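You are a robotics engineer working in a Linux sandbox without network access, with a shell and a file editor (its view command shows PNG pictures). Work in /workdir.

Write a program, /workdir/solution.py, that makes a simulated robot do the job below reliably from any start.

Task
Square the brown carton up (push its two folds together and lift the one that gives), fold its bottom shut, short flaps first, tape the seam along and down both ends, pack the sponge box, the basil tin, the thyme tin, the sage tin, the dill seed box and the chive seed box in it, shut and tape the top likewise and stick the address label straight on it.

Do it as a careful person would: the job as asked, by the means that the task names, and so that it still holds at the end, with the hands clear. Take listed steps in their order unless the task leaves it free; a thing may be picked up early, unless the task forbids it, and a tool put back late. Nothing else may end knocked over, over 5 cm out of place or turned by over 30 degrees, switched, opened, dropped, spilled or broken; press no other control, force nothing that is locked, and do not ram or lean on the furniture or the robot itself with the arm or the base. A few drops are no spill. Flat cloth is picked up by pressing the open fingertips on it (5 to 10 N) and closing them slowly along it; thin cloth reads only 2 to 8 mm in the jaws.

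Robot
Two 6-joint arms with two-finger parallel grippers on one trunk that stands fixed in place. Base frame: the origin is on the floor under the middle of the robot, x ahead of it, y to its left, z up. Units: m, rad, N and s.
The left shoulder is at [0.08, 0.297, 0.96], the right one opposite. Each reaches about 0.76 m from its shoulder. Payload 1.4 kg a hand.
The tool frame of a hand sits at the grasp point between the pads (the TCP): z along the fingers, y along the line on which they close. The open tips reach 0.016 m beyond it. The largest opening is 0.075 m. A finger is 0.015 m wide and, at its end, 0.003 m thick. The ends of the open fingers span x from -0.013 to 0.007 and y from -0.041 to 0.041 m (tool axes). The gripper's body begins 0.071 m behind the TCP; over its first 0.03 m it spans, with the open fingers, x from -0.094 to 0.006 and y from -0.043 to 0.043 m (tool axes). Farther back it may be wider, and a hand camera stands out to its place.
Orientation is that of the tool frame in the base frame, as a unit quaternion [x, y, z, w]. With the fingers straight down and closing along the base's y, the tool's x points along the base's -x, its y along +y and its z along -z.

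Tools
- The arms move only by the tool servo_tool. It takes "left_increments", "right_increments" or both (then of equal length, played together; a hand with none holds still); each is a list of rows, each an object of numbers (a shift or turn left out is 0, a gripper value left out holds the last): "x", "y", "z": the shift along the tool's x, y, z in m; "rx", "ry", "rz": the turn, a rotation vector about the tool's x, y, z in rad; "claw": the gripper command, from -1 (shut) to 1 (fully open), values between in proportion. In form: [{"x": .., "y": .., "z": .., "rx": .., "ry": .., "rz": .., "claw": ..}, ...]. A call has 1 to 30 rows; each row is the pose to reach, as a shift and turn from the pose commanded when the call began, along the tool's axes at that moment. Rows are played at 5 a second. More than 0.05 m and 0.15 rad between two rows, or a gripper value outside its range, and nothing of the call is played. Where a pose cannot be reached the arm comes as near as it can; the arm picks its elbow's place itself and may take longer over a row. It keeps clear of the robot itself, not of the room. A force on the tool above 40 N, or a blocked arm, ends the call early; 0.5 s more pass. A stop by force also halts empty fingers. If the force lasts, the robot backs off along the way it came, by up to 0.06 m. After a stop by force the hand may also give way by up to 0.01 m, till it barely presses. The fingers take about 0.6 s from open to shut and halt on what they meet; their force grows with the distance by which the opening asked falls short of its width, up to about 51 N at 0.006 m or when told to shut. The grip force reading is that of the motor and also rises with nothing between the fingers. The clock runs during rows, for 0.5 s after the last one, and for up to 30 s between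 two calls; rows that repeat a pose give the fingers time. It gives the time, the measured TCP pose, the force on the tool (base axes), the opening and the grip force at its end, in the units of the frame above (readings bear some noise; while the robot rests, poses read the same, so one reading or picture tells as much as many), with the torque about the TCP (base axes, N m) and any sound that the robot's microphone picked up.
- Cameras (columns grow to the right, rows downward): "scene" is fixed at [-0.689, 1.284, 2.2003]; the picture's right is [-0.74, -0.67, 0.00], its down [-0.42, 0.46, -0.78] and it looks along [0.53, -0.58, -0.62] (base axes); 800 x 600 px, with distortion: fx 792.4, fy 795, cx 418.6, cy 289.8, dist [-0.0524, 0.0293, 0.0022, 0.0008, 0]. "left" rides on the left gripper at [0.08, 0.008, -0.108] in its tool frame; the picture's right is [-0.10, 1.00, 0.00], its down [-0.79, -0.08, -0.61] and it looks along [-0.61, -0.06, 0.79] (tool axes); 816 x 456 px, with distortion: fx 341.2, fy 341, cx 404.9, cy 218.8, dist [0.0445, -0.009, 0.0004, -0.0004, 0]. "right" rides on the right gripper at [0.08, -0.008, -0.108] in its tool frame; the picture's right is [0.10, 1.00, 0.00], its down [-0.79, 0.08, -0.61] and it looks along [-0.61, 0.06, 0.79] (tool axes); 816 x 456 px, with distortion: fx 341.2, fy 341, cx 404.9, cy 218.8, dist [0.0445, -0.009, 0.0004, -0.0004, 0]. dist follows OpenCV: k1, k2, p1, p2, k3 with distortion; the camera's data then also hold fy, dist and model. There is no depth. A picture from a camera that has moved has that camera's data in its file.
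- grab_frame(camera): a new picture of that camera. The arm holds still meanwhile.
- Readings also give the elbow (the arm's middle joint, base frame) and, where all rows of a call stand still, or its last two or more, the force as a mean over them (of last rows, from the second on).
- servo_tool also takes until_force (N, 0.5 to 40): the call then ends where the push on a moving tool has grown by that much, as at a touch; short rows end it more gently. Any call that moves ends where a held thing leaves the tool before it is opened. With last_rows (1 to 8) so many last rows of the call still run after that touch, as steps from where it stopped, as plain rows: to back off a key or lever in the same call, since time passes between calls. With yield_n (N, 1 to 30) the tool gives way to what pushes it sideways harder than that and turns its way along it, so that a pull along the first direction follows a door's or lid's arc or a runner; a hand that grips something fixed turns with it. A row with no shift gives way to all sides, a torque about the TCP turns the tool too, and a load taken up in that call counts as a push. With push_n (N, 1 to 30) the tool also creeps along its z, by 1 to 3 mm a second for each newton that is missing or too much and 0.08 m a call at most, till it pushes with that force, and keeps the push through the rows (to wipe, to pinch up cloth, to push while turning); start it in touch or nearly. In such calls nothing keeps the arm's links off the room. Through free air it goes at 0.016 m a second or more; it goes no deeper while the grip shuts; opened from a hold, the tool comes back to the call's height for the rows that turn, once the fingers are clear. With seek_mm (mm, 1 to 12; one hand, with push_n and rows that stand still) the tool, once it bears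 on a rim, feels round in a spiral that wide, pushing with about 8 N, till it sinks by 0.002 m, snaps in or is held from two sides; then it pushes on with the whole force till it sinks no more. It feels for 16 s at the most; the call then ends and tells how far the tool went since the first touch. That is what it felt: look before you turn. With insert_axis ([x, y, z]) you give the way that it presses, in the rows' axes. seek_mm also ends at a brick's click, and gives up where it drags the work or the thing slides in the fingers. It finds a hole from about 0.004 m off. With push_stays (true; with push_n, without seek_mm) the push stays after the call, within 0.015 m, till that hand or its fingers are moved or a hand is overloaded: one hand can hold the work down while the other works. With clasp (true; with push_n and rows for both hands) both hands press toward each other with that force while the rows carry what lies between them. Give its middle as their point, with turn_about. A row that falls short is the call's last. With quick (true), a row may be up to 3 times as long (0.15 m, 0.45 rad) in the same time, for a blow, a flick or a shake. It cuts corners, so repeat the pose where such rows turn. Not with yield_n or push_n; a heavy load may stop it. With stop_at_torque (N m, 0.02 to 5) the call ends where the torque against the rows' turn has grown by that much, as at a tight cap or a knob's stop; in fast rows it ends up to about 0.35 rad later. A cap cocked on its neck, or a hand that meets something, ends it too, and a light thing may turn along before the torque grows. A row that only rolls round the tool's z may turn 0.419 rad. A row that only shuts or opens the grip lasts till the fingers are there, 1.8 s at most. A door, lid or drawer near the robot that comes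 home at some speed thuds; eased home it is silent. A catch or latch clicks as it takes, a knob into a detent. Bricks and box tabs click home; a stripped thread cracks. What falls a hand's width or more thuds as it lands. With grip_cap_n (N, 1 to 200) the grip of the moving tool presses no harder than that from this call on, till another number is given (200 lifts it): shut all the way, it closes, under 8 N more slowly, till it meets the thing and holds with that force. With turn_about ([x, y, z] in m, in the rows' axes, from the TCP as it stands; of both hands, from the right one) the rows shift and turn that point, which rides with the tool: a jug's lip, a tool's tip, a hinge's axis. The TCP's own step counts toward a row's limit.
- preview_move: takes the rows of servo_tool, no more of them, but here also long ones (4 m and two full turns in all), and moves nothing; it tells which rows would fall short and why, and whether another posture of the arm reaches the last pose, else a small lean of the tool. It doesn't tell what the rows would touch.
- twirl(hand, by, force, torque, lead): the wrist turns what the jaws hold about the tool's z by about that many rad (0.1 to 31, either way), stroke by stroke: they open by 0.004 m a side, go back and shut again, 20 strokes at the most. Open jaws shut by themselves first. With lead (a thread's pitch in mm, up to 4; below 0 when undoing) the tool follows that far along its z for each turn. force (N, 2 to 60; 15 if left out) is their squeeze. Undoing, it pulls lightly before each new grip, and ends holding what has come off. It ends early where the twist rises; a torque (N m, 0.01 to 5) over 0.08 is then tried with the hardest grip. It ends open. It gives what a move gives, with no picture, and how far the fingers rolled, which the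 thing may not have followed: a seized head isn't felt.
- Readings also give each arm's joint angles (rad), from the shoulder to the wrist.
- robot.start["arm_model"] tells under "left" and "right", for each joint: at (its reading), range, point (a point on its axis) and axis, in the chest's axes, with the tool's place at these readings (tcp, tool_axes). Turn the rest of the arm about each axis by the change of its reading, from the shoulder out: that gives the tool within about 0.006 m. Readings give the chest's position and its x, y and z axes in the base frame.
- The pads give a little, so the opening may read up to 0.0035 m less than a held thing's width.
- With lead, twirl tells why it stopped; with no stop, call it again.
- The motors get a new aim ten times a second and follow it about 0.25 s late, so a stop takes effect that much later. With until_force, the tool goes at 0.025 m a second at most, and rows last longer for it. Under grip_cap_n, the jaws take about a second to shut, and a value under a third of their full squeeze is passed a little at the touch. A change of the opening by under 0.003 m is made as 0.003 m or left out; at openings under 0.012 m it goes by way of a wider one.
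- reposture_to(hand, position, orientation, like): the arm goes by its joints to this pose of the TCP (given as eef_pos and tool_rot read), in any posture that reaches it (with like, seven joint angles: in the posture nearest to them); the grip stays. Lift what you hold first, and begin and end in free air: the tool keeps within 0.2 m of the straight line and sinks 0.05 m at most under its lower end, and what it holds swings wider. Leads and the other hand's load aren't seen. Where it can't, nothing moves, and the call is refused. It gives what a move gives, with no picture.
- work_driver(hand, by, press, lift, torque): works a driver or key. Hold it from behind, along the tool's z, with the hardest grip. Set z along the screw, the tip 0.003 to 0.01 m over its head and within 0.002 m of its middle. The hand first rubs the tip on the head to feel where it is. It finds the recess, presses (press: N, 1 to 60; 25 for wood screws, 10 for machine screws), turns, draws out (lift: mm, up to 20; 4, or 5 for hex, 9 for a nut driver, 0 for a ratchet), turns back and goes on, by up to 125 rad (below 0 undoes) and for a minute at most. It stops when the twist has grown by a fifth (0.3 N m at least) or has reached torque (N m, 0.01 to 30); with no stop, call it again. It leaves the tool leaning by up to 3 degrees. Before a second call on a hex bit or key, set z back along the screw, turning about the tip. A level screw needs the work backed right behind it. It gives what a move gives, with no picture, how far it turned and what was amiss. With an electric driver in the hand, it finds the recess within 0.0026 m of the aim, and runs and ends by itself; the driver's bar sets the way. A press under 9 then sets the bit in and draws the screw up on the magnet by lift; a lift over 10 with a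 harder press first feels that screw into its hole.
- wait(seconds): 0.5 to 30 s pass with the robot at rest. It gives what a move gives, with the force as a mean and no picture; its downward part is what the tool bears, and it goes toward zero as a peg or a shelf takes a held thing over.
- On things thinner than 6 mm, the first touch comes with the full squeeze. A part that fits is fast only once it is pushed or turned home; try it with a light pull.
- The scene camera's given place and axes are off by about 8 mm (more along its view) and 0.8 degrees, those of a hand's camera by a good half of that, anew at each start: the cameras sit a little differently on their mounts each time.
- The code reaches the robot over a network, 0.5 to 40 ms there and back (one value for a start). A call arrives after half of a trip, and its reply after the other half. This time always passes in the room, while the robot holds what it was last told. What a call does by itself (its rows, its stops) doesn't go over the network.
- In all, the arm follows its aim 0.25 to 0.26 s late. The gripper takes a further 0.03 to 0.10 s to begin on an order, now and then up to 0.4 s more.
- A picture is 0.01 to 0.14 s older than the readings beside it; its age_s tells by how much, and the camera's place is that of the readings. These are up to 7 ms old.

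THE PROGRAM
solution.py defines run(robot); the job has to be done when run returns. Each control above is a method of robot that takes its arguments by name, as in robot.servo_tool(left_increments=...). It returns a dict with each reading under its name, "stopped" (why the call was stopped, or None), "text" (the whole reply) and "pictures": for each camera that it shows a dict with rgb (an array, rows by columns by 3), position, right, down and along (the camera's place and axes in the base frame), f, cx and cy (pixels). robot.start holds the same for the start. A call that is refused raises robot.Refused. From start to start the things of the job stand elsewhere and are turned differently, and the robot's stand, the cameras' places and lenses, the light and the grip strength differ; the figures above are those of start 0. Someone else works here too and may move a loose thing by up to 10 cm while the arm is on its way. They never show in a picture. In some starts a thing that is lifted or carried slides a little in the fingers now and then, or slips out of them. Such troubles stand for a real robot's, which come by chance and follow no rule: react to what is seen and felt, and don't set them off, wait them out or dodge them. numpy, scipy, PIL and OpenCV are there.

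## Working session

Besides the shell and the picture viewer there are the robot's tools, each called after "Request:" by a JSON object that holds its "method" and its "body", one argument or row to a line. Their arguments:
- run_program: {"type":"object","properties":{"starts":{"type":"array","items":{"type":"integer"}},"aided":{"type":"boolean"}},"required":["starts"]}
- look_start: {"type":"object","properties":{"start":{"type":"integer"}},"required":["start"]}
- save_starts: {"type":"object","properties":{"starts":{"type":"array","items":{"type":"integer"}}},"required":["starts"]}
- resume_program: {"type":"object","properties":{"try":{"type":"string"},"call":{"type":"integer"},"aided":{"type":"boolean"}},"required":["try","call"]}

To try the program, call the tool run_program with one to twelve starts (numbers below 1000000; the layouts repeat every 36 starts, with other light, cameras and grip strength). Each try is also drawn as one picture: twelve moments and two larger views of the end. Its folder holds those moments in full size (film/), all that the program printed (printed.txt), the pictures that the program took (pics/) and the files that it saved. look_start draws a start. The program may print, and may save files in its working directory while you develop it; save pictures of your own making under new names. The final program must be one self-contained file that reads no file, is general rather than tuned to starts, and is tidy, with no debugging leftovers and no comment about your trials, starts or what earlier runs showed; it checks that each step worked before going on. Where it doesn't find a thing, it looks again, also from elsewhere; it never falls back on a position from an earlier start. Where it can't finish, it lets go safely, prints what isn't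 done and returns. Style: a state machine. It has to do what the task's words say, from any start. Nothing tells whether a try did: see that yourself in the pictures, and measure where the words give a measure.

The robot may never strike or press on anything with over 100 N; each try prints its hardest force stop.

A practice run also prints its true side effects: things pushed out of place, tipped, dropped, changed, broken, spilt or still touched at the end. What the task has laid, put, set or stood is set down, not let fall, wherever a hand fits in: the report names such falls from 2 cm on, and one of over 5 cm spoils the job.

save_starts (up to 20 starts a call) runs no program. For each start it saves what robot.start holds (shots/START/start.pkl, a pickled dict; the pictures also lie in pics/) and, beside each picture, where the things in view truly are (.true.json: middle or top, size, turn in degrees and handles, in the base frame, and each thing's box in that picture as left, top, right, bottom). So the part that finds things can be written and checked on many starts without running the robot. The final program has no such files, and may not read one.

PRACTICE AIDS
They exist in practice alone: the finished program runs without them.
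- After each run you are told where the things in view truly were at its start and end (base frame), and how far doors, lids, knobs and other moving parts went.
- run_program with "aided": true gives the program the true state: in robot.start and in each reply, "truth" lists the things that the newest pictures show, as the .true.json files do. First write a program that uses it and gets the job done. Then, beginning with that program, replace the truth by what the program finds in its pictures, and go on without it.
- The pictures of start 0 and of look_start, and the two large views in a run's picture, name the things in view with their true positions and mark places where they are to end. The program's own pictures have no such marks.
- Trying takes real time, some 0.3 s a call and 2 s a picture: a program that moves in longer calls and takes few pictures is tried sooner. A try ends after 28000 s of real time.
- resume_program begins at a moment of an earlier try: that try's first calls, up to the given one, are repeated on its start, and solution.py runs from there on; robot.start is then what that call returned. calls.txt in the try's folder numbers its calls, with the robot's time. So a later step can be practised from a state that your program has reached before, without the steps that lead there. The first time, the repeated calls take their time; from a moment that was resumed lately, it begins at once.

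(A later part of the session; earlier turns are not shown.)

View /tmp/m2.png

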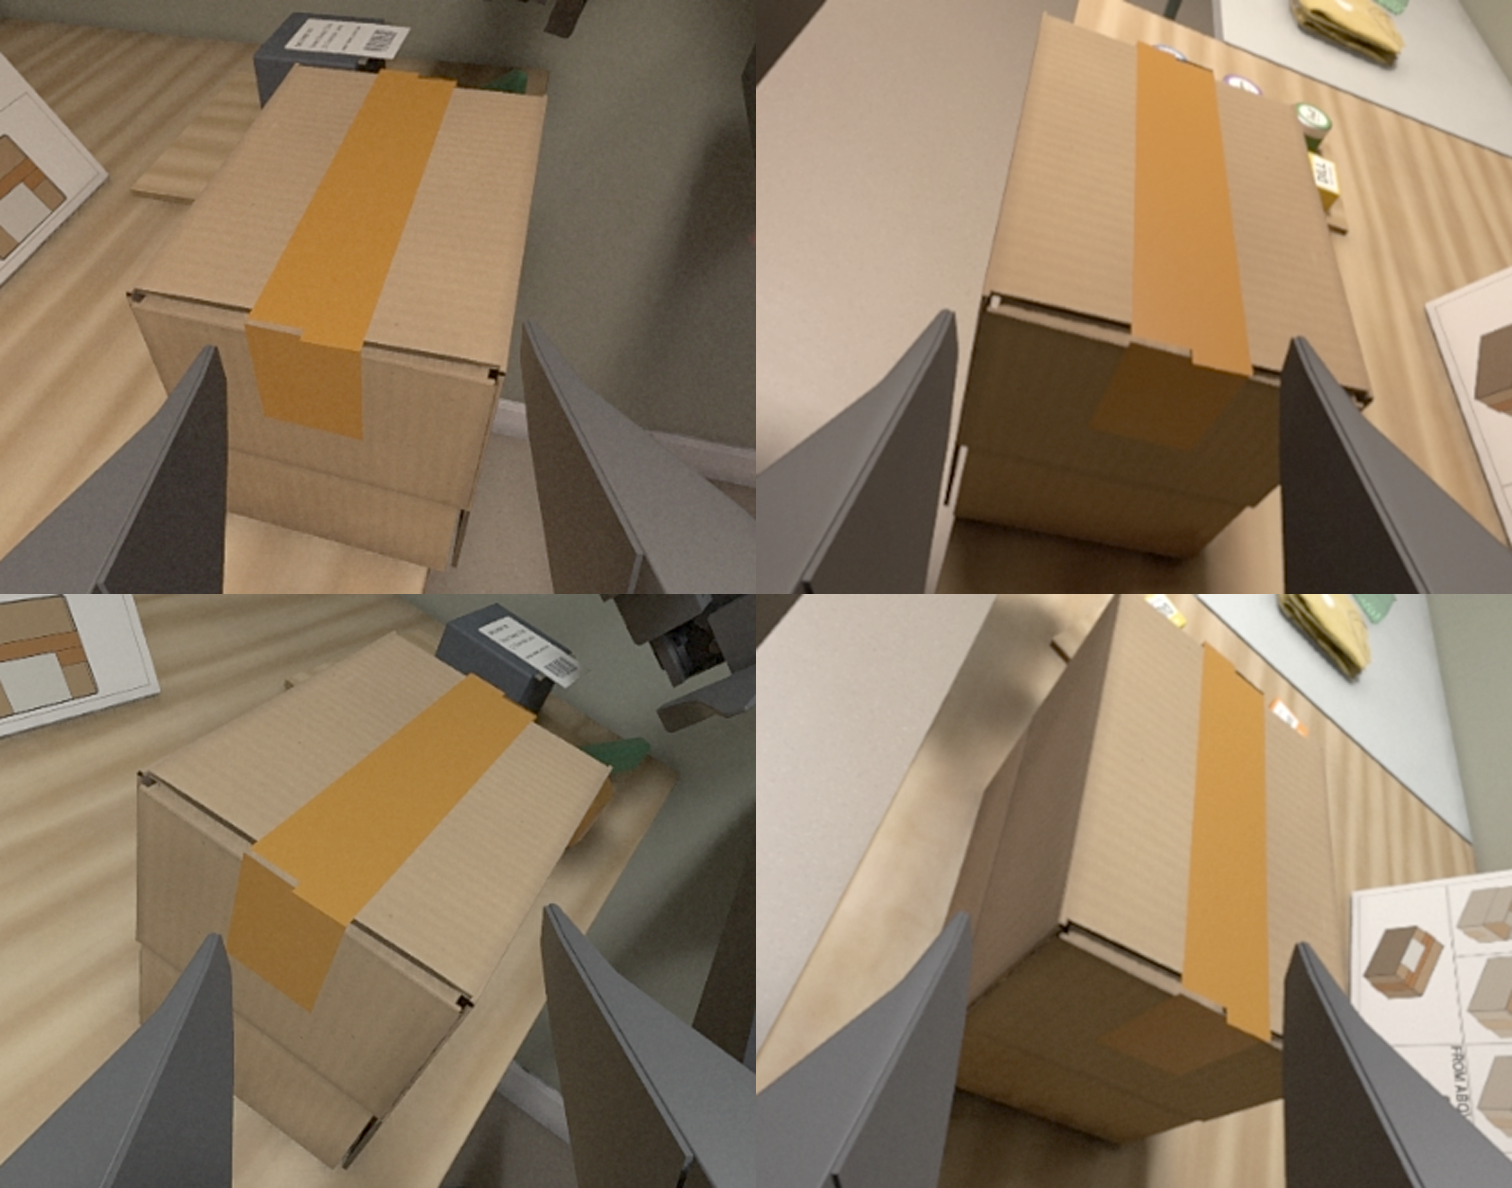

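View /workdir/runs/122_start30/film.png

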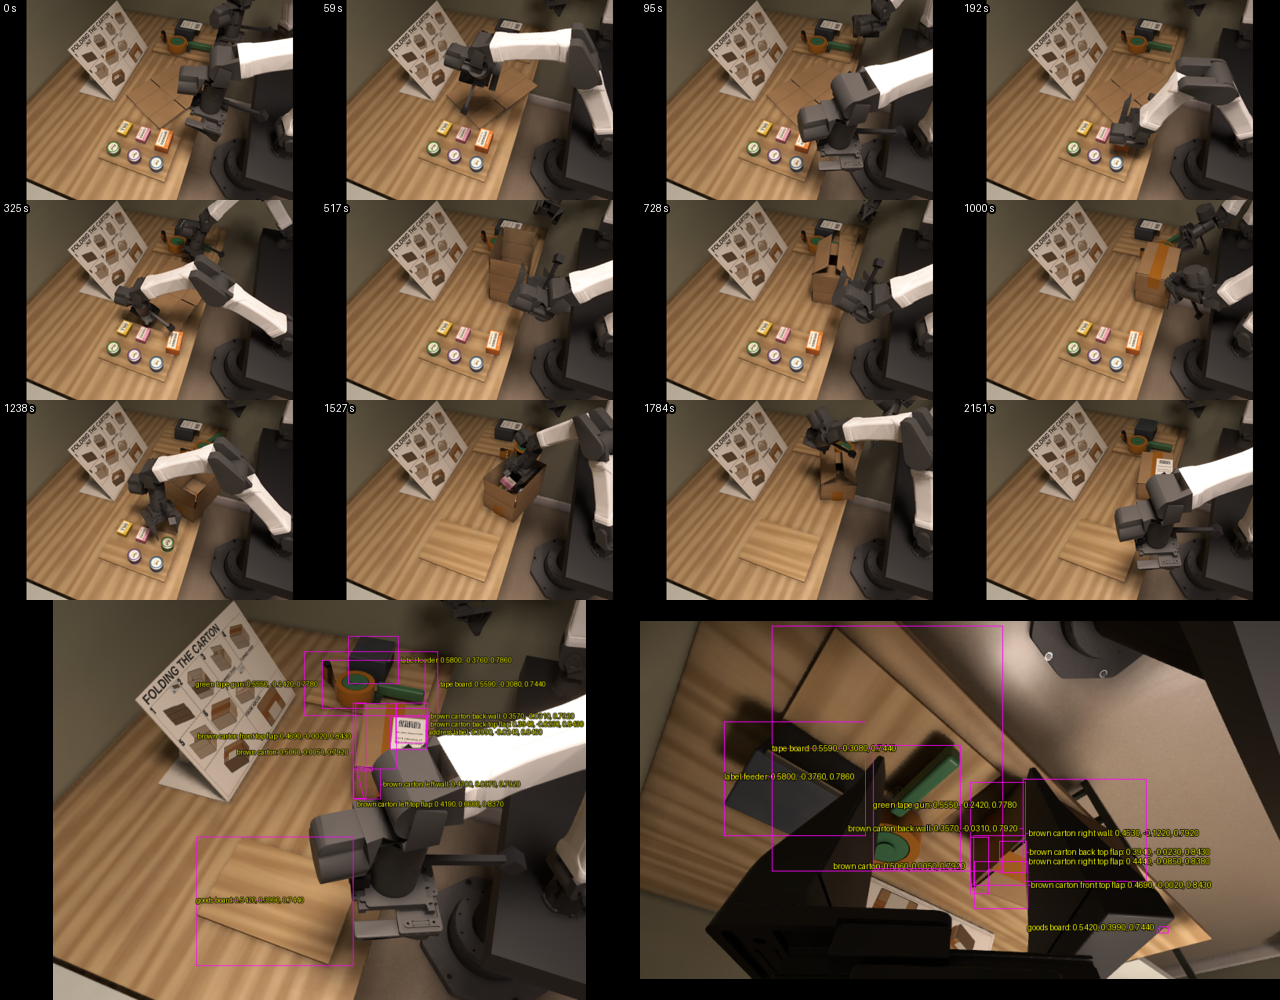

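```bash
cd /workdir && head -5 runs/122_start30/calls.txt | cut -c1-250; echo; grep -n -i -E 'stop|force' runs/122_start30/calls.txt | cut -c1-220 | head -20; echo; grep -n -i -E 'stop|force' runs/121_start25/calls.txt | cut -c1-220 | head -20; echo; ls runs/122_start30; cat src/h_job.py
```

```text
1 0.8 s reposture_to
2 3.5 s servo_tool
3 4.3 s reposture_to
4 9.9 s servo_tool
5 9.9 s grab_frame



calls.txt
film
film.png
pics
printed.txt
solution.py
# ------------------------------------------------------------------ the job

MOST_ATTEMPTS = 7
AJAR = rad(10)  # the opening from which a fold can be taken between the jaws


class State(Enum):
    SURVEY = 'find the things'
    OPEN = 'open the flat carton'
    SQUARE = 'square it up'
    STAND = 'stand it bottom up'
    FOLD_SHORT = 'fold the short flaps'
    FOLD_LONG = 'fold the long flaps'
    TAPE = 'tape the seam'
    CHECK_TAPE = 'see that the tape runs down both ends'
    TURN = 'turn the carton upright'
    PACK = 'pack the goods'
    RETURN_GUN = 'put the tape gun back'
    LABEL = 'stick the label on'
    DONE = 'done'


class Job:
    """Each state looks at the work and, unless it finds its step done, acts and comes round to look again."""

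    def __init__(self, rig, bench, eyes):
        self.rig, self.bench, self.eyes = rig, bench, eyes
        self.state, self.attempt = State.SURVEY, 0
        self.hold = self.in_hand = None
        self.packed, self.missed, self.strips, self.tape_lacking = [], [], Counter(), False
        self.squeeze, self.fold_height, self.spreads = 24, -0.0005, 0

    def carry_out(self):
        """Go from state to state until the job is done or a step has failed too often."""
        visits = Counter()
        while self.state is not State.DONE:
            step = self.state, self.bench.carton and self.bench.carton.lie, len(self.packed)
            self.attempt = visits[step]
            visits[step] += 1
            if self.attempt > MOST_ATTEMPTS:
                return
            try:
                self.state = getattr(self, self.state.name.lower())()
            except Trouble as trouble:
                print(f'Trying to {self.state.value}: {trouble}.')
                if not self.recover(trouble):
                    return

    def recover(self, trouble):
        """Come clear after a step that failed, lay down what is still held, and look at what became of the carton."""
        rig = self.rig
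        for _ in range(3):
            try:
                if isinstance(trouble, Slipped):
                    self.let_go()
                for hand in HANDS:
                    rig.back_off(hand)
                if self.hold is not None:
                    self.park_gun()
                if self.in_hand:
                    self.put_ware(self.bench.wares[self.in_hand[0].name])
                if self.bench.carton:
                    self.eyes.find_carton()
                return True
            except Trouble as again:
                trouble = again
        return False

    def let_go(self):
        """What has slipped from a hand lies under it."""
        if self.hold is not None:
            self.release_gun(under(self.rig.at(RIGHT) @ inv(self.hold), GUN_HEIGHT))
        if self.in_hand:
            ware, grasp = self.in_hand
            self.release_ware(under(self.rig.at(LEFT) @ inv(grasp.tool), self.bench.wares[ware.name][2, 3]))

    def leave(self):
        """Set down what is still held, and leave the tape gun in its place and the hands clear."""
        rig = self.rig
        for hand in HANDS:
            with contextlib.suppress(Trouble):
                if len(rig.loads[hand]):
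                    rig.follow(hand, raised(rig.aim[hand], -0.25), speed=0.025, until_force=12)
        with contextlib.suppress(Trouble):
            self.let_go()
            if self.bench.gun is not None:
                self.return_gun()
        for hand in HANDS:
            with contextlib.suppress(Trouble):
                rig.travel(hand, REST[hand])

    def survey(self):
        self.eyes.survey(aside=15 * self.attempt * (-1) ** self.attempt)
        return State.OPEN

    # ---- helpers

    def commands(self, frame, touches):
        return {hand: self.rig.poised(hand, frame @ T, frame[:3, :3] @ force) for hand, (T, force) in touches.items()}

    def work(self, frame, *touches, **options):
        self.rig.move(*(self.commands(frame, touch) for touch in touches), **options)

    def reach(self, frame, touches, **openings):
        """Bring the hands through free air to these touches, and make sure that the carton is still there."""
        for hand, T in self.commands(frame, touches).items():
            self.rig.travel(hand, T, openings.get(hand, 0.0))
        self.eyes.confirm_carton(touches)

    def room(self, hand, poses, ignore, enough=0.015):
        """How freely a hand can take these poses, up to what is enough."""
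        joints = [inverse(hand, T) for T in poses]
        return min(min(enough, enough * margin / 0.15, self.rig.clearance(hand, q, 0.04, ignore)) for q, margin in joints)

    def parking(self):
        """The gun turned on its board so that the right hand can take it either way round."""
        def parked(back, turn):
            return self.bench.station @ pose((-back, 0.015, 0), Rz(rad(turn))) @ pose((-0.04, -0.012, 0))

        def worth(way):
            rooms = [self.room(RIGHT, [parked(*way) @ hold], ('gun', 'board', 'table', 'carton'), 0.03)
                     for hold in (TAPING_HOLD, *CARRYING_HOLDS)]
            return min(rooms[0], max(rooms[1:])) - 0.03 * abs(way[0] - 0.12) - 1e-4 * abs(way[1] - 60)

        return parked(*max(grid((0.12, 0.105, 0.09, 0.075), (50, 60, 70, 80)), key=worth))

    def expect(self, **changes):
        self.bench.set_carton(replace(self.bench.carton, **changes))

    def attempting(self, **changes):
        """The carton is about to be changed so, unless the step fails."""
        self.bench.set_carton(replace(self.bench.carton, **changes), self.bench.carton)

    def site(self, carton, yaws, touches, held=(), beyond=0.0, wares=()):
        """The best place for a carton, turned by one of the yaws, for these touches.

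        There is to be room for the gun held so, room beyond the carton, and room for a hand over these wares."""
        rig, yaws = self.rig, rad(yaws)
        height = 0 if carton.lie is Lie.TUBE else carton.crease[2, 3] - TABLE
        low, high = carton.bounds[0], carton.bounds[1] + X * beyond
        outline = balls(np.unique(np.r_[grid(np.linspace(low[0], high[0], 7), (low[1], high[1]), (0.004, high[2])),
                                        grid((low[0], high[0]), np.linspace(low[1], high[1], 9), (0.004, high[2]))], axis=0))
        poses = [(hand, raised(T, height), NO_LOAD, len(touch) > 1 and hand == [*touch][-1])
                 for touch in touches for hand, (T, _) in touch.items()]
        poses += [(RIGHT, raised(G, height) @ TAPING_HOLD, carried(inv(TAPING_HOLD), GUN_SHAPE), True) for G in held]
        things = rig.around(('carton', 'table'))
        others = rig.around(('carton', 'table', 'gun')) if held else things
        things = things + list(gun_boxes(self.parking).values())

        def worth(place):
            ring = carried(place, outline)
            rooms = [rig.gaps(ring, things).min(), self.bench.on_the_table(ring) + 0.05]
            if min(rooms) < 0.002:
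                return min(rooms) - 1
            rooms += [norm(ring[:, :2] - self.bench.wares[ware.name][:2, 3], axis=1).min() - 0.055 for ware in wares]
            arms = {}
            for hand, T, load, paired in poses:
                q, margin = inverse(hand, place @ T)
                if margin < -0.4:
                    return margin
                arms[hand] = rig.shape(hand, q, 0.0)
                rooms += [0.1 * margin, rig.gaps(np.r_[arms[hand], carried(place @ T, load)], others).min()]
                if paired:
                    rooms.append(between(arms[LEFT], arms[RIGHT]) - 0.008 * (not held))
            rooms = np.minimum(rooms, 0.02)
            return rooms.min() + rooms.mean() - 0.01 * norm(apart(place, carton.place) * vec(1, 0.1))

        if min(yaws) - 0.1 < yaw_of(carton.place) < max(yaws) + 0.1:
            staying = worth(carton.place) + 0.008
        else:
            staying = -np.inf
        if staying > 0.04:
            return carton.place
        places = grid(np.arange(0.32, 0.58, 0.03), np.arange(-0.18, 0.23, 0.03), yaws)
        x, y, yaw = max(places, key=lambda place: worth(standing_at(*place)))
        best = max((standing_at(x + dx, y + dy, yaw) for dx, dy in grid(*[(-0.012, 0, 0.012)] * 2)), key=worth)
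        return carton.place if staying >= worth(best) else best

    def shove(self, goal):
        """Slide the standing carton between the fingertips to another place; false if it is there already."""
        carton = self.bench.carton
        if goal is carton.place:
            return False
        start, end = carton.crease, replace(carton, place=goal).crease
        self.reach(start, at_ends(0.025, height=0.005))
        self.work(start, at_ends(force=3), speed=0.04, dwell=1)
        self.attempting(place=goal)
        self.rig.move(*(self.commands(blend(start, end, t), at_ends(force=3)) for t in np.linspace(0, 1, 7)[1:]),
                      speed=0.05, turn=0.25, dwell=2)
        self.work(end, at_ends(0.025, height=0.005), speed=0.05)
        return True

    def settle(self, yaws, touches, **needs):
        """Bring the standing carton to where these touches can be made; gives the frame of its upper crease."""
        for _ in range(3):
            goal = self.site(self.bench.carton, yaws, touches, **needs)
            if not self.shove(goal) or all(vec(*apart(self.eyes.find_carton().place, goal)) < (0.02, rad(8))):
                break
        return self.bench.carton.crease

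    def come_over(self, hand, place, grasp, opening, find, heights):
        """Bring a hand down over a thing by steps, following it if it is moved a little; gives the thing's place."""
        rig = self.rig
        for _ in range(4):
            start = place
            rig.travel(hand, raised(place @ grasp, heights[0]), opening, dwell=1)
            for height in heights:
                if height != heights[0]:
                    rig.follow(hand, raised(place @ grasp, height), speed=0.06, dwell=1)
                hover, place = rig.aim[hand], find()
                if any(vec(*apart(start, place)) > (0.015, 0.2)):
                    break
                if apart(hover, rig.aim[hand])[0] > 0.01:
                    rig.travel(hand, raised(place @ grasp, heights[0]), opening, dwell=1)
                    return place
            else:
                return place
            if any(vec(*apart(start, place)) > (0.03, 0.3)):
                raise Trouble('what the hand is to take has been moved')
        raise Trouble('the hand did not come over what it is to take')

    # ---- squaring and standing up

    def open(self):
        tube = self.eyes.find_carton()
        if tube.opening > AJAR:
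            return State.SQUARE
        goal = self.site(tube, (-10, 0, 10), SQUARING)
        if any(vec(*apart(goal, tube.place)) > (0.015, rad(12))):
            self.drag(goal)
        self.break_open(self.bench.carton.place)
        return State.OPEN

    def drag(self, goal):
        start = self.bench.carton.place
        self.reach(start, on_flat(0.05))
        self.work(start, on_flat(0.006), on_flat(0, 5), speed=0.06, dwell=2)
        self.attempting(place=goal)
        self.rig.move(*(self.commands(blend(start, goal, t), on_flat(0, 5)) for t in (0.33, 0.67, 1)),
                      speed=0.04, turn=0.2, dwell=2)
        self.work(goal, on_flat(0.05))
        self.eyes.find_carton()

    def feel_table(self, C, hands):
        """How much higher than reckoned each of these hands finds the table, beside the flat carton's folds."""
        touches = {hand: at_folds(0, gap=0.012)[hand][0] for hand in hands}
        self.work(C, {hand: (raised(T, -apply(T, FINGERTIP)[2] - 0.003), -3 * Z) for hand, T in touches.items()}, speed=0.04, dwell=2)
        return Counter({hand: self.rig.tip(hand)[2] - TABLE - 0.0007 for hand in hands})

    def break_open(self, C):
        """Push the folds together and lift the one that gives, till the creases take a set."""
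        rig, squeeze = self.rig, self.squeeze
        self.reach(C, at_folds(0, gap=0.012, height=0.05))
        table = self.feel_table(C, HANDS)
        table[RIGHT] += self.fold_height

        def folds(angle, *how, **where):
            return lifted(at_folds(rad(angle), *how, **where), table)

        self.work(C, folds(0, gap=0.012, height=0.002), folds(0, gap=0.002, height=0.001), speed=0.04, dwell=1)
        self.work(C, folds(0, gap=-0.003, height=0.0005), folds(0, 3, -0.003), folds(0, 5), speed=0.025, dwell=1)
        table[RIGHT] += 0.8 * (apply(C @ folds(0)[RIGHT][0], FINGERTIP) - rig.tip(RIGHT))[2]
        self.work(C, folds(0, 5), folds(0, 8), speed=0.025, dwell=1)
        self.work(C, folds(2.5, 12), folds(3.5, 15), folds(6, squeeze - 3), speed=0.03, dwell=3)
        if norm(rig.tip(LEFT) - rig.tip(RIGHT)) < 0.335:
            self.work(C, folds(6, 11), folds(3, 6), folds(0), at_folds(0, gap=0.012, height=0.02), speed=0.04)
            self.fold_height -= 0.001
            raise Trouble('a finger slipped over a fold')
        self.attempting(opening=rad(15))
        self.squeeze, self.fold_height = min(squeeze + 2, 28), self.fold_height + 0.0005
        self.work(C, folds(11, squeeze), folds(18, squeeze), folds(26, squeeze - 3), folds(36, squeeze - 7), folds(46, 12), speed=0.04)
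        rig.wait(5)
        self.work(C, folds(36, 8), folds(24, 5), folds(12, 2), folds(12, gap=0.015, height=0.01), folds(12, gap=0.015, height=0.07), speed=0.04)

    def square(self):
        """Push the tube upright, where there is room for it, and lay it over the other way so that it springs back to square."""
        tube = self.bench.carton
        C, start = tube.place, deg(tube.opening)
        if not AJAR < tube.opening < rad(72):
            return State.OPEN if tube.opening <= AJAR else State.STAND
        goal = self.site(replace(tube, place=C @ pose(-0.12 * Y), opening=rad(150)), (-10, 0, 10), SQUARED)
        self.reach(C, caging(tube.opening, gap=0.014, height=0.04), right=CAGE)
        table = self.feel_table(C, [LEFT])

        def folds(angle, *how, **where):
            return lifted(caging(rad(angle), *how, **where), table)

        self.work(C, folds(start, gap=0.012, height=0.003), folds(start, gap=-0.002, height=0.001), folds(start, 5), speed=0.03, dwell=1)
        self.bench.set_carton(replace(tube, place=goal, opening=rad(85)), replace(tube, place=goal, opening=rad(45)), tube)
        easing = ((22, 17, 0), (33, 14, 0), (45, 11, 0), (55, 9, 0.15), (65, 7, 0.4), (78, 5.5, 1))
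        self.rig.move(*(self.commands(blend(C, goal, part), folds(angle, force, height=0.0015 * (part > 0)))
                        for angle, force, part in easing if angle > start), speed=0.04, turn=0.3, dwell=2)
        self.lay_over(goal @ pose(Y * np.clip(apply(inv(goal), self.rig.tip(LEFT))[1] - 0.112, -0.01, 0.02)), table)
        self.eyes.find_carton()
< truncated lines 310-436 >
....05), self.hold), speed=0.15)
        self.put_gun(self.parking)

    def move_gun(self, goal):
        """Carry the gun low over its board to another place on it."""
        way = [raised(blend(self.bench.gun, goal, t), height) for t in (0, 0.5, 1) for height in (0, 0.04)]
        holds = CARRYING_HOLDS + SPARE_HOLDS
        rooms = vec(*(self.room(RIGHT, [G @ hold for G in way], ('gun', 'board')) for hold in holds))
        rooms[len(CARRYING_HOLDS):] -= 0.016
        start = self.take_gun(holds[rooms.argmax()])
        self.rig.follow(RIGHT, *(bearing(raised(blend(start, goal, t), 0.03), self.hold) for t in np.linspace(0, 1, 5)), speed=0.07)
        self.put_gun(goal)

    def tape(self):
        rig, bench = self.rig, self.bench
        if bench.carton.shut and not self.tape_lacking:
            return State.CHECK_TAPE
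        if any(vec(*apart(bench.gun, self.parking)) > (0.04, rad(20))):
            self.move_gun(self.parking)
        B = self.settle((48, 56, 64), [astride(), on_corner()], held=TAPING)
        G = self.take_gun(TAPING_HOLD)
        rig.follow(RIGHT, bearing(raised(G, 0.14), self.hold), speed=0.08)
        rig.travel(RIGHT, bearing(B @ on_seam(-0.16, 0.03), self.hold), speed=0.15)
        self.reach(B, astride(0.09), left=0.055)
        self.hold = self.eyes.find_hold(self.hold, trusting=self.attempt > 1)
        rig.loads[RIGHT] = carried(inv(self.hold), GUN_SHAPE)
        self.strips[bench.carton.lie] += 1
        self.tape_lacking = False
        self.lay_tape(B)
        rig.travel(LEFT, REST[LEFT])
        self.park_gun()
        self.eyes.find_carton()
        return State.CHECK_TAPE

    def check_tape(self):
        lie = self.bench.carton.lie
        if not self.bench.carton.shut:
            return State.FOLD_LONG
        if lie is Lie.BOTTOM_UP:
            self.settle(TURNING_YAWS, TURNING, beyond=0.05)
        else:
            self.settle(LABELLING_YAWS, LABELLING)
        if self.eyes.sees_bare_end():
            self.tape_lacking = self.strips[lie] < 2
            if self.tape_lacking:
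                return State.TAPE
            print('The tape may not run down both ends.')
        return State.TURN if lie is Lie.BOTTOM_UP else State.RETURN_GUN

    def lay_tape(self, B):
        """Roll the tape up one short wall, along the seam and down the other, then cut it."""
        rig, lead = self.rig, np.zeros(3)

        def gun(along, height, lean=0, push=NO_FORCE):
            command = bearing(B @ on_seam(along, height, lean), self.hold, B[:3, :3] @ push)
            return {RIGHT: shifted(command, B[:3, :3] @ (lead * (push == 0)))}

        def roll(along, height, lean=0, push=NO_FORCE, speed=0.04, within=0.004):
            """The tape holds the soft arm back, so the command leads by as much as the roller is seen to lag."""
            for _ in range(4):
                rig.move(gun(along, height, lean, push), speed=speed, turn=0.3, dwell=1)
                miss = vec(0, along, height + 0.003) - apply(inv(B) @ rig.at(RIGHT) @ inv(self.hold), ROLLER)
                if push.any():
                    miss *= (push == 0) * (0, 1, 1)
                if norm(miss) < within:
                    return
                lead[:] = np.clip(lead + 0.8 * miss, -0.025, 0.025)

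        def left(touch):
            return self.commands(B, touch)

        roll(-0.16, -0.055, speed=0.08)
        self.work(B, astride(0.06), astride(0.01), astride(force=-20 * Z), speed=0.05, dwell=2)
        self.expect(flaps=rad([90] * 4))
        rig.move(gun(-0.14, -0.06), gun(-0.125, -0.06, 0, 6.5 * Y) | left(astride(force=-20 * Z - 4 * Y)), speed=0.04, dwell=2)
        roll(-0.125, -0.012, 0, 6.5 * Y, speed=0.03)
        rig.move(gun(-0.128, -0.006) | left(astride(force=-20 * Z)), speed=0.04)
        roll(-0.128, 0.017)
        roll(-0.104, 0.017)
        lead[2] = 0
        rig.move(gun(-0.102, 0.0115, 0, -7 * Z), speed=0.04, dwell=1)
        roll(-0.055, 0.0115, 0, -7 * Z, speed=0.03, within=0.01)
        self.work(B, astride(0.06), speed=0.06)
        rig.travel(LEFT, left(on_corner(0.025))[LEFT], 0)
        self.work(B, on_corner(force=2), on_corner(force=20), speed=0.06, dwell=2)
        rig.move(gun(0.03, 0.0115, 26, -7 * Z), speed=0.05, turn=0.3)
        roll(0.105, 0.0115, 52, -7 * Z, speed=0.05)
        rig.move(gun(0.11, 0.014, 52), speed=0.04)
        roll(0.135, 0.013, 52)
        rig.move(gun(0.148, -0.005, 52), gun(0.148, -0.018, 52), speed=0.04, dwell=1)
        roll(0.134, -0.02, 52, within=0.003)
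        lead[1] = 0
        for height in -0.021, -0.06:
            rig.move(gun(0.125, height, 52, -5.5 * Y), speed=0.03, dwell=2)
        for lean in (40, 33):
            rig.move(gun(0.125, -0.06, lean, -5.5 * Y), speed=0.04, turn=0.25, dwell=2)
        lead[:] = 0
        rig.move(gun(0.135, -0.06, 36), gun(0.155, -0.04, 40), speed=0.05)
        self.work(B, on_corner(force=2), speed=0.05, dwell=1)
        rig.move(gun(0.15, 0.035, 45) | left(on_corner(0.04)), gun(0.03, 0.045, 26), gun(-0.08, 0.05), speed=0.09)

    def return_gun(self):
        distance, angle = apart(self.bench.gun, self.bench.station)
        if distance < 0.02 and angle < rad(12):
            return State.LABEL
        self.move_gun(self.bench.station)
        return State.RETURN_GUN

    # ---- turning over and packing

    def turn(self):
        carton = self.bench.carton
        if carton.lie is Lie.UPRIGHT:
            return State.PACK
        if carton.lie is Lie.BOTTOM_UP:
            self.settle(TURNING_YAWS, TURNING, beyond=0.05)
            self.swing(FIRST_QUARTER, Lie.ON_SIDE)
        else:
            self.swing(SECOND_QUARTER, Lie.UPRIGHT)
        return State.TURN

    def swing(self, way, lie):
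        """Lift the carton between the fingertips, tilt it, and roll it on to a quarter turn."""
        C = self.bench.carton.place
        held = [on_axle(*stop, force=8) for stop in way]
        self.reach(C, on_axle(*way[0], gap=0.02))
        self.attempting(place=C @ pose(X * way[-1][0]), lie=lie, flaps=np.zeros(4))
        self.work(C, held[0], speed=0.05, dwell=1)
        self.work(C, *held[1:4], speed=0.04, turn=0.3, dwell=2)
        self.work(C, *held[4:], speed=0.04, dwell=2)
        self.work(C, on_axle(*way[-1], gap=0.02), speed=0.05)
        self.eyes.find_carton()

    def pack(self):
        waiting = [ware for ware in WARES if ware not in self.packed]
        if not waiting:
            return State.FOLD_SHORT
        if not self.packed and self.bench.carton.flaps[::2].max() > rad(9):
            self.spread(self.settle(FOLDING_YAWS, FOLDING))
        if not self.packed or self.attempt:
            self.settle((-35, -20, -5), PACKING, wares=waiting)
        self.rig.travel(RIGHT, REST[RIGHT])
        if not self.packed or self.attempt:
            self.eyes.find_wares(waiting)
        ware = waiting[0]
        grasp, easy = self.choose(ware, grasps(ware, stowing=True))
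        if easy or self.attempt > 4:
            self.pick(ware, grasp)
            self.stow(ware, grasp.lean)
            self.eyes.find_carton()
        else:
            self.pick(ware, self.choose(ware, grasps(ware, stowing=False))[0])
            self.put_ware(self.free_spot())
        return State.PACK

    def choose(self, ware, ways):
        """The best of some grasps, and whether it is within easy reach, leaves the fingers room and has not missed twice."""
        def judged(grasp):
            T = self.bench.wares[ware.name] @ grasp.tool
            q = inverse(LEFT, T)[0]
            margin = min(self.rig.margin(LEFT, raised(T, height)) for height in (0, 0.06))
            room = self.rig.clearance(LEFT, q, grasp.opening, ('table', 'tray', ware.name))
            misses = sum(apart(grasp.tool, other.tool)[1] < 0.2 for other in self.missed)
            worth = 3 * min(margin, 0.15) + 40 * min(room, 0.012) - 0.02 * abs(q[5]) - grasp.cost - 0.15 * misses
            return worth, grasp, min(margin, room) > 0 and misses < 2

        return max(map(judged, ways), key=lambda verdict: (verdict[2], verdict[0]))[1:]

    def pick(self, ware, grasp):
        """Take a ware by its top with the left hand."""
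        rig = self.rig
        place = self.come_over(LEFT, self.bench.wares[ware.name], grasp.tool, grasp.opening, lambda: self.eyes.find_ware(ware), (0.06, 0.03))
        T = place @ grasp.tool
        self.missed.append(grasp)
        rig.follow(LEFT, raised(T, 0.027), T, speed=0.05, dwell=1)
        rig.grip(LEFT, 0, force=15)
        if not grasp.holds(rig.width(LEFT)):
            rig.grip(LEFT, grasp.opening)
            raise Trouble(f'the hand missed the {ware.name}')
        self.missed.clear()
        self.in_hand, rig.loads[LEFT] = (ware, grasp), balls(inv(grasp.tool)[:3, 3], ware.size[2] / 2 + 0.005)
        self.bench.forget(ware.name)
        rig.follow(LEFT, raised(T, 0.06))

    def free_spot(self):
        """Where the ware in the hand can be set down within easy reach, clear of all else and of the tray's rim."""
        rig, bench, (ware, grasp) = self.rig, self.bench, self.in_hand
        things, radius = rig.around(('table', 'tray')), norm(ware.size[:2]) / 2

        def judged(spot):
            rim = box_distance(spot[None], bench.tray, TRAY + Z)[0]
            place = standing_at(*spot[:2], yaw_of(bench.wares[ware.name]), (TRAY_TOP if rim < 0 else TABLE) + ware.size[2] / 2)
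            T, ball = place @ grasp.tool, balls(place[:3, 3], radius)
            rooms = np.minimum([rig.gaps(ball, things)[0] - 0.015, abs(rim) - radius + 0.025, bench.on_the_table(ball) + 0.03,
                                0.1 * rig.margin(LEFT, T), 0.48 - norm((spot - shoulder(LEFT))[:2]),
                                rig.clearance(LEFT, inverse(LEFT, T)[0], grasp.opening, ('table', 'tray'))], 0.025)
            return rooms.min() + rooms.mean() - 0.01 * apart(T, rig.aim[LEFT])[0], place

        return max(map(judged, grid(np.arange(0.3, 0.53, 0.02), np.arange(-0.08, 0.58, 0.02), [TABLE])), key=lambda verdict: verdict[0])[1]

    def put_ware(self, place):
        T = place @ self.in_hand[1].tool
        self.rig.travel(LEFT, raised(T, 0.06))
        self.rig.follow(LEFT, raised(T, 0.002), speed=0.05, dwell=1)
        self.release_ware(place)

    def release_ware(self, place):
        (ware, grasp), self.in_hand, self.rig.loads[LEFT] = self.in_hand, None, NO_LOAD
        self.bench.set_ware(ware, place)
        self.rig.grip(LEFT, grasp.opening)
        self.rig.follow(LEFT, raised(self.rig.aim[LEFT], 0.05))

    def stow(self, ware, lean):
        rig, floor = self.rig, raised(self.bench.carton.place, 0.008)
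        boxes, held = shaft(floor) + rig.around(('carton', 'table')), inv(on_ware(ware, lean))

        def fitted(across, along, height, room, hold):
            T = floor @ in_carton(ware, lean, across, along, height)
            T = rig.eased(LEFT, T, held[:3, 3], boxes, ware.size[1] + 0.006, room, hold)
            thing = inv(floor) @ T @ held
            aslant = (abs(thing[2, :3]) @ ware.size - ware.size[2]) / 2
            return raised(T, height + ware.size[2] / 2 + aslant * (1 if height >= over else 0.75) - thing[2, 3])

        over = 0.006 + max(other.base + other.size[2] for other in self.packed or [ware])
        way = [fitted(0, 0.023, height, 0.012, 0.3) for height in (0.19, 0.14, 0.11, over + 0.015)]
        down = [fitted(ware.across, ware.along, over, 0.005, 1), fitted(ware.across, ware.along, ware.base + 0.003, 0.005, 2)]
        rig.travel(LEFT, way[0], dwell=1)
        self.eyes.confirm_carton(HANDS)
        try:
            rig.follow(LEFT, *way[1:], speed=0.08)
            rig.follow(LEFT, *down, speed=0.04, dwell=1)
            self.count_packed()
            rig.grip(LEFT, max(ware.size[1], rig.width(LEFT)) + 0.008)
            rig.follow(LEFT, raised(down[-1], max(0.03, over - ware.base)), way[-1], speed=0.05)
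            if ware is WARES[0]:
                rig.grip(LEFT, 0)
                rig.follow(LEFT, *(rig.eased(LEFT, floor @ T, FINGERTIP, boxes, 0.0, 0.005, 2) for T in MAKING_ROOM), speed=0.04)
        except Slipped:
            self.count_packed()
        finally:
            rig.follow(LEFT, *(T for T in way[2:0:-1] if T[2, 3] > rig.aim[LEFT][2, 3]), way[0])

    def count_packed(self):
        self.packed.append(self.in_hand[0])
        self.in_hand, self.rig.loads[LEFT] = None, NO_LOAD

    # ---- labelling

    def label(self):
        rig = self.rig
        if self.eyes.sees_label_on_carton():
            return State.DONE
        self.settle(LABELLING_YAWS, LABELLING)
        L = self.eyes.find_label()
        rig.travel(RIGHT, L @ on_label(-0.03, 0.06), 0.024)
        rig.follow(RIGHT, L @ on_label(-0.03, 0.004), L @ on_label(), speed=0.04, dwell=1)
        rig.follow(RIGHT, L @ on_label(0.003, 0.009), speed=0.02, dwell=2, opening={RIGHT: 0.01})
        rig.follow(RIGHT, L @ on_label(0.005, 0.012), speed=0.02, dwell=1)
        with contextlib.suppress(Trouble):  # the pinch that frees the label may jolt the hand enough to stop it
            rig.grip(RIGHT, 0, force=20)
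        rig.follow(RIGHT, L @ on_label(0.008, 0.035), L @ on_label(0.02, 0.07), L @ on_label(0.02, 0.15), speed=0.04, opening={RIGHT: 0})
        self.lay_label()
        self.eyes.find_carton()
        return State.LABEL

    def lay_label(self):
        """Set the hanging end down, lay the rest after it, and hold it down while the jaws let go."""
        rig = self.rig
        with contextlib.suppress(Trouble):
            self.reach(self.bench.carton.crease, smoothing(0.13, 0.06))
        B = self.bench.carton.crease
        rig.follow(RIGHT, B @ unrolling(52, 0.065), speed=0.1)
        rig.follow(RIGHT, B @ unrolling(52, 0.035), speed=0.06, dwell=3)
        B = B @ self.eyes.find_hanging_label(B)
        rig.follow(RIGHT, B @ unrolling(52, 0.02), *(B @ unrolling(slope) for slope in (52, 42, 30, 20, 10, 2)), speed=0.035, dwell=1)
        self.dab(B, np.linspace(0.048, -0.005, 5))
        rig.follow(RIGHT, B @ unrolling(2, 0.004), opening={RIGHT: 0.01}, dwell=3)
        rig.follow(RIGHT, B @ pose(-0.04 * Y) @ unrolling(2, 0.004), speed=0.03)
        rig.follow(RIGHT, B @ pose(-0.1 * Y) @ unrolling(2, 0.04))
        self.dab(B, np.linspace(-0.005, -0.05, 5))
        self.work(B, smoothing(-0.05, 0.05), speed=0.06)

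    def dab(self, B, places):
        """Press the label down at these places along it; a stroke would drag the carton."""
        for before, along in zip(np.r_[places[0], places], places):
            self.work(B, smoothing(before, 0.008), smoothing(along, 0.008), smoothing(along, force=3.5), speed=0.06, dwell=2)


def run(robot):
    rig = Rig(robot)
    bench = Bench(rig)
    job = Job(rig, bench, Eyes(rig, bench))
    job.carry_out()
    job.leave()
    if job.state is not State.DONE:
        left_out = ', '.join(ware.name for ware in WARES if ware not in job.packed) or 'nothing'
        print(f'Not done: {job.state.value}, and all that follows it. Not packed: {left_out}.')
```

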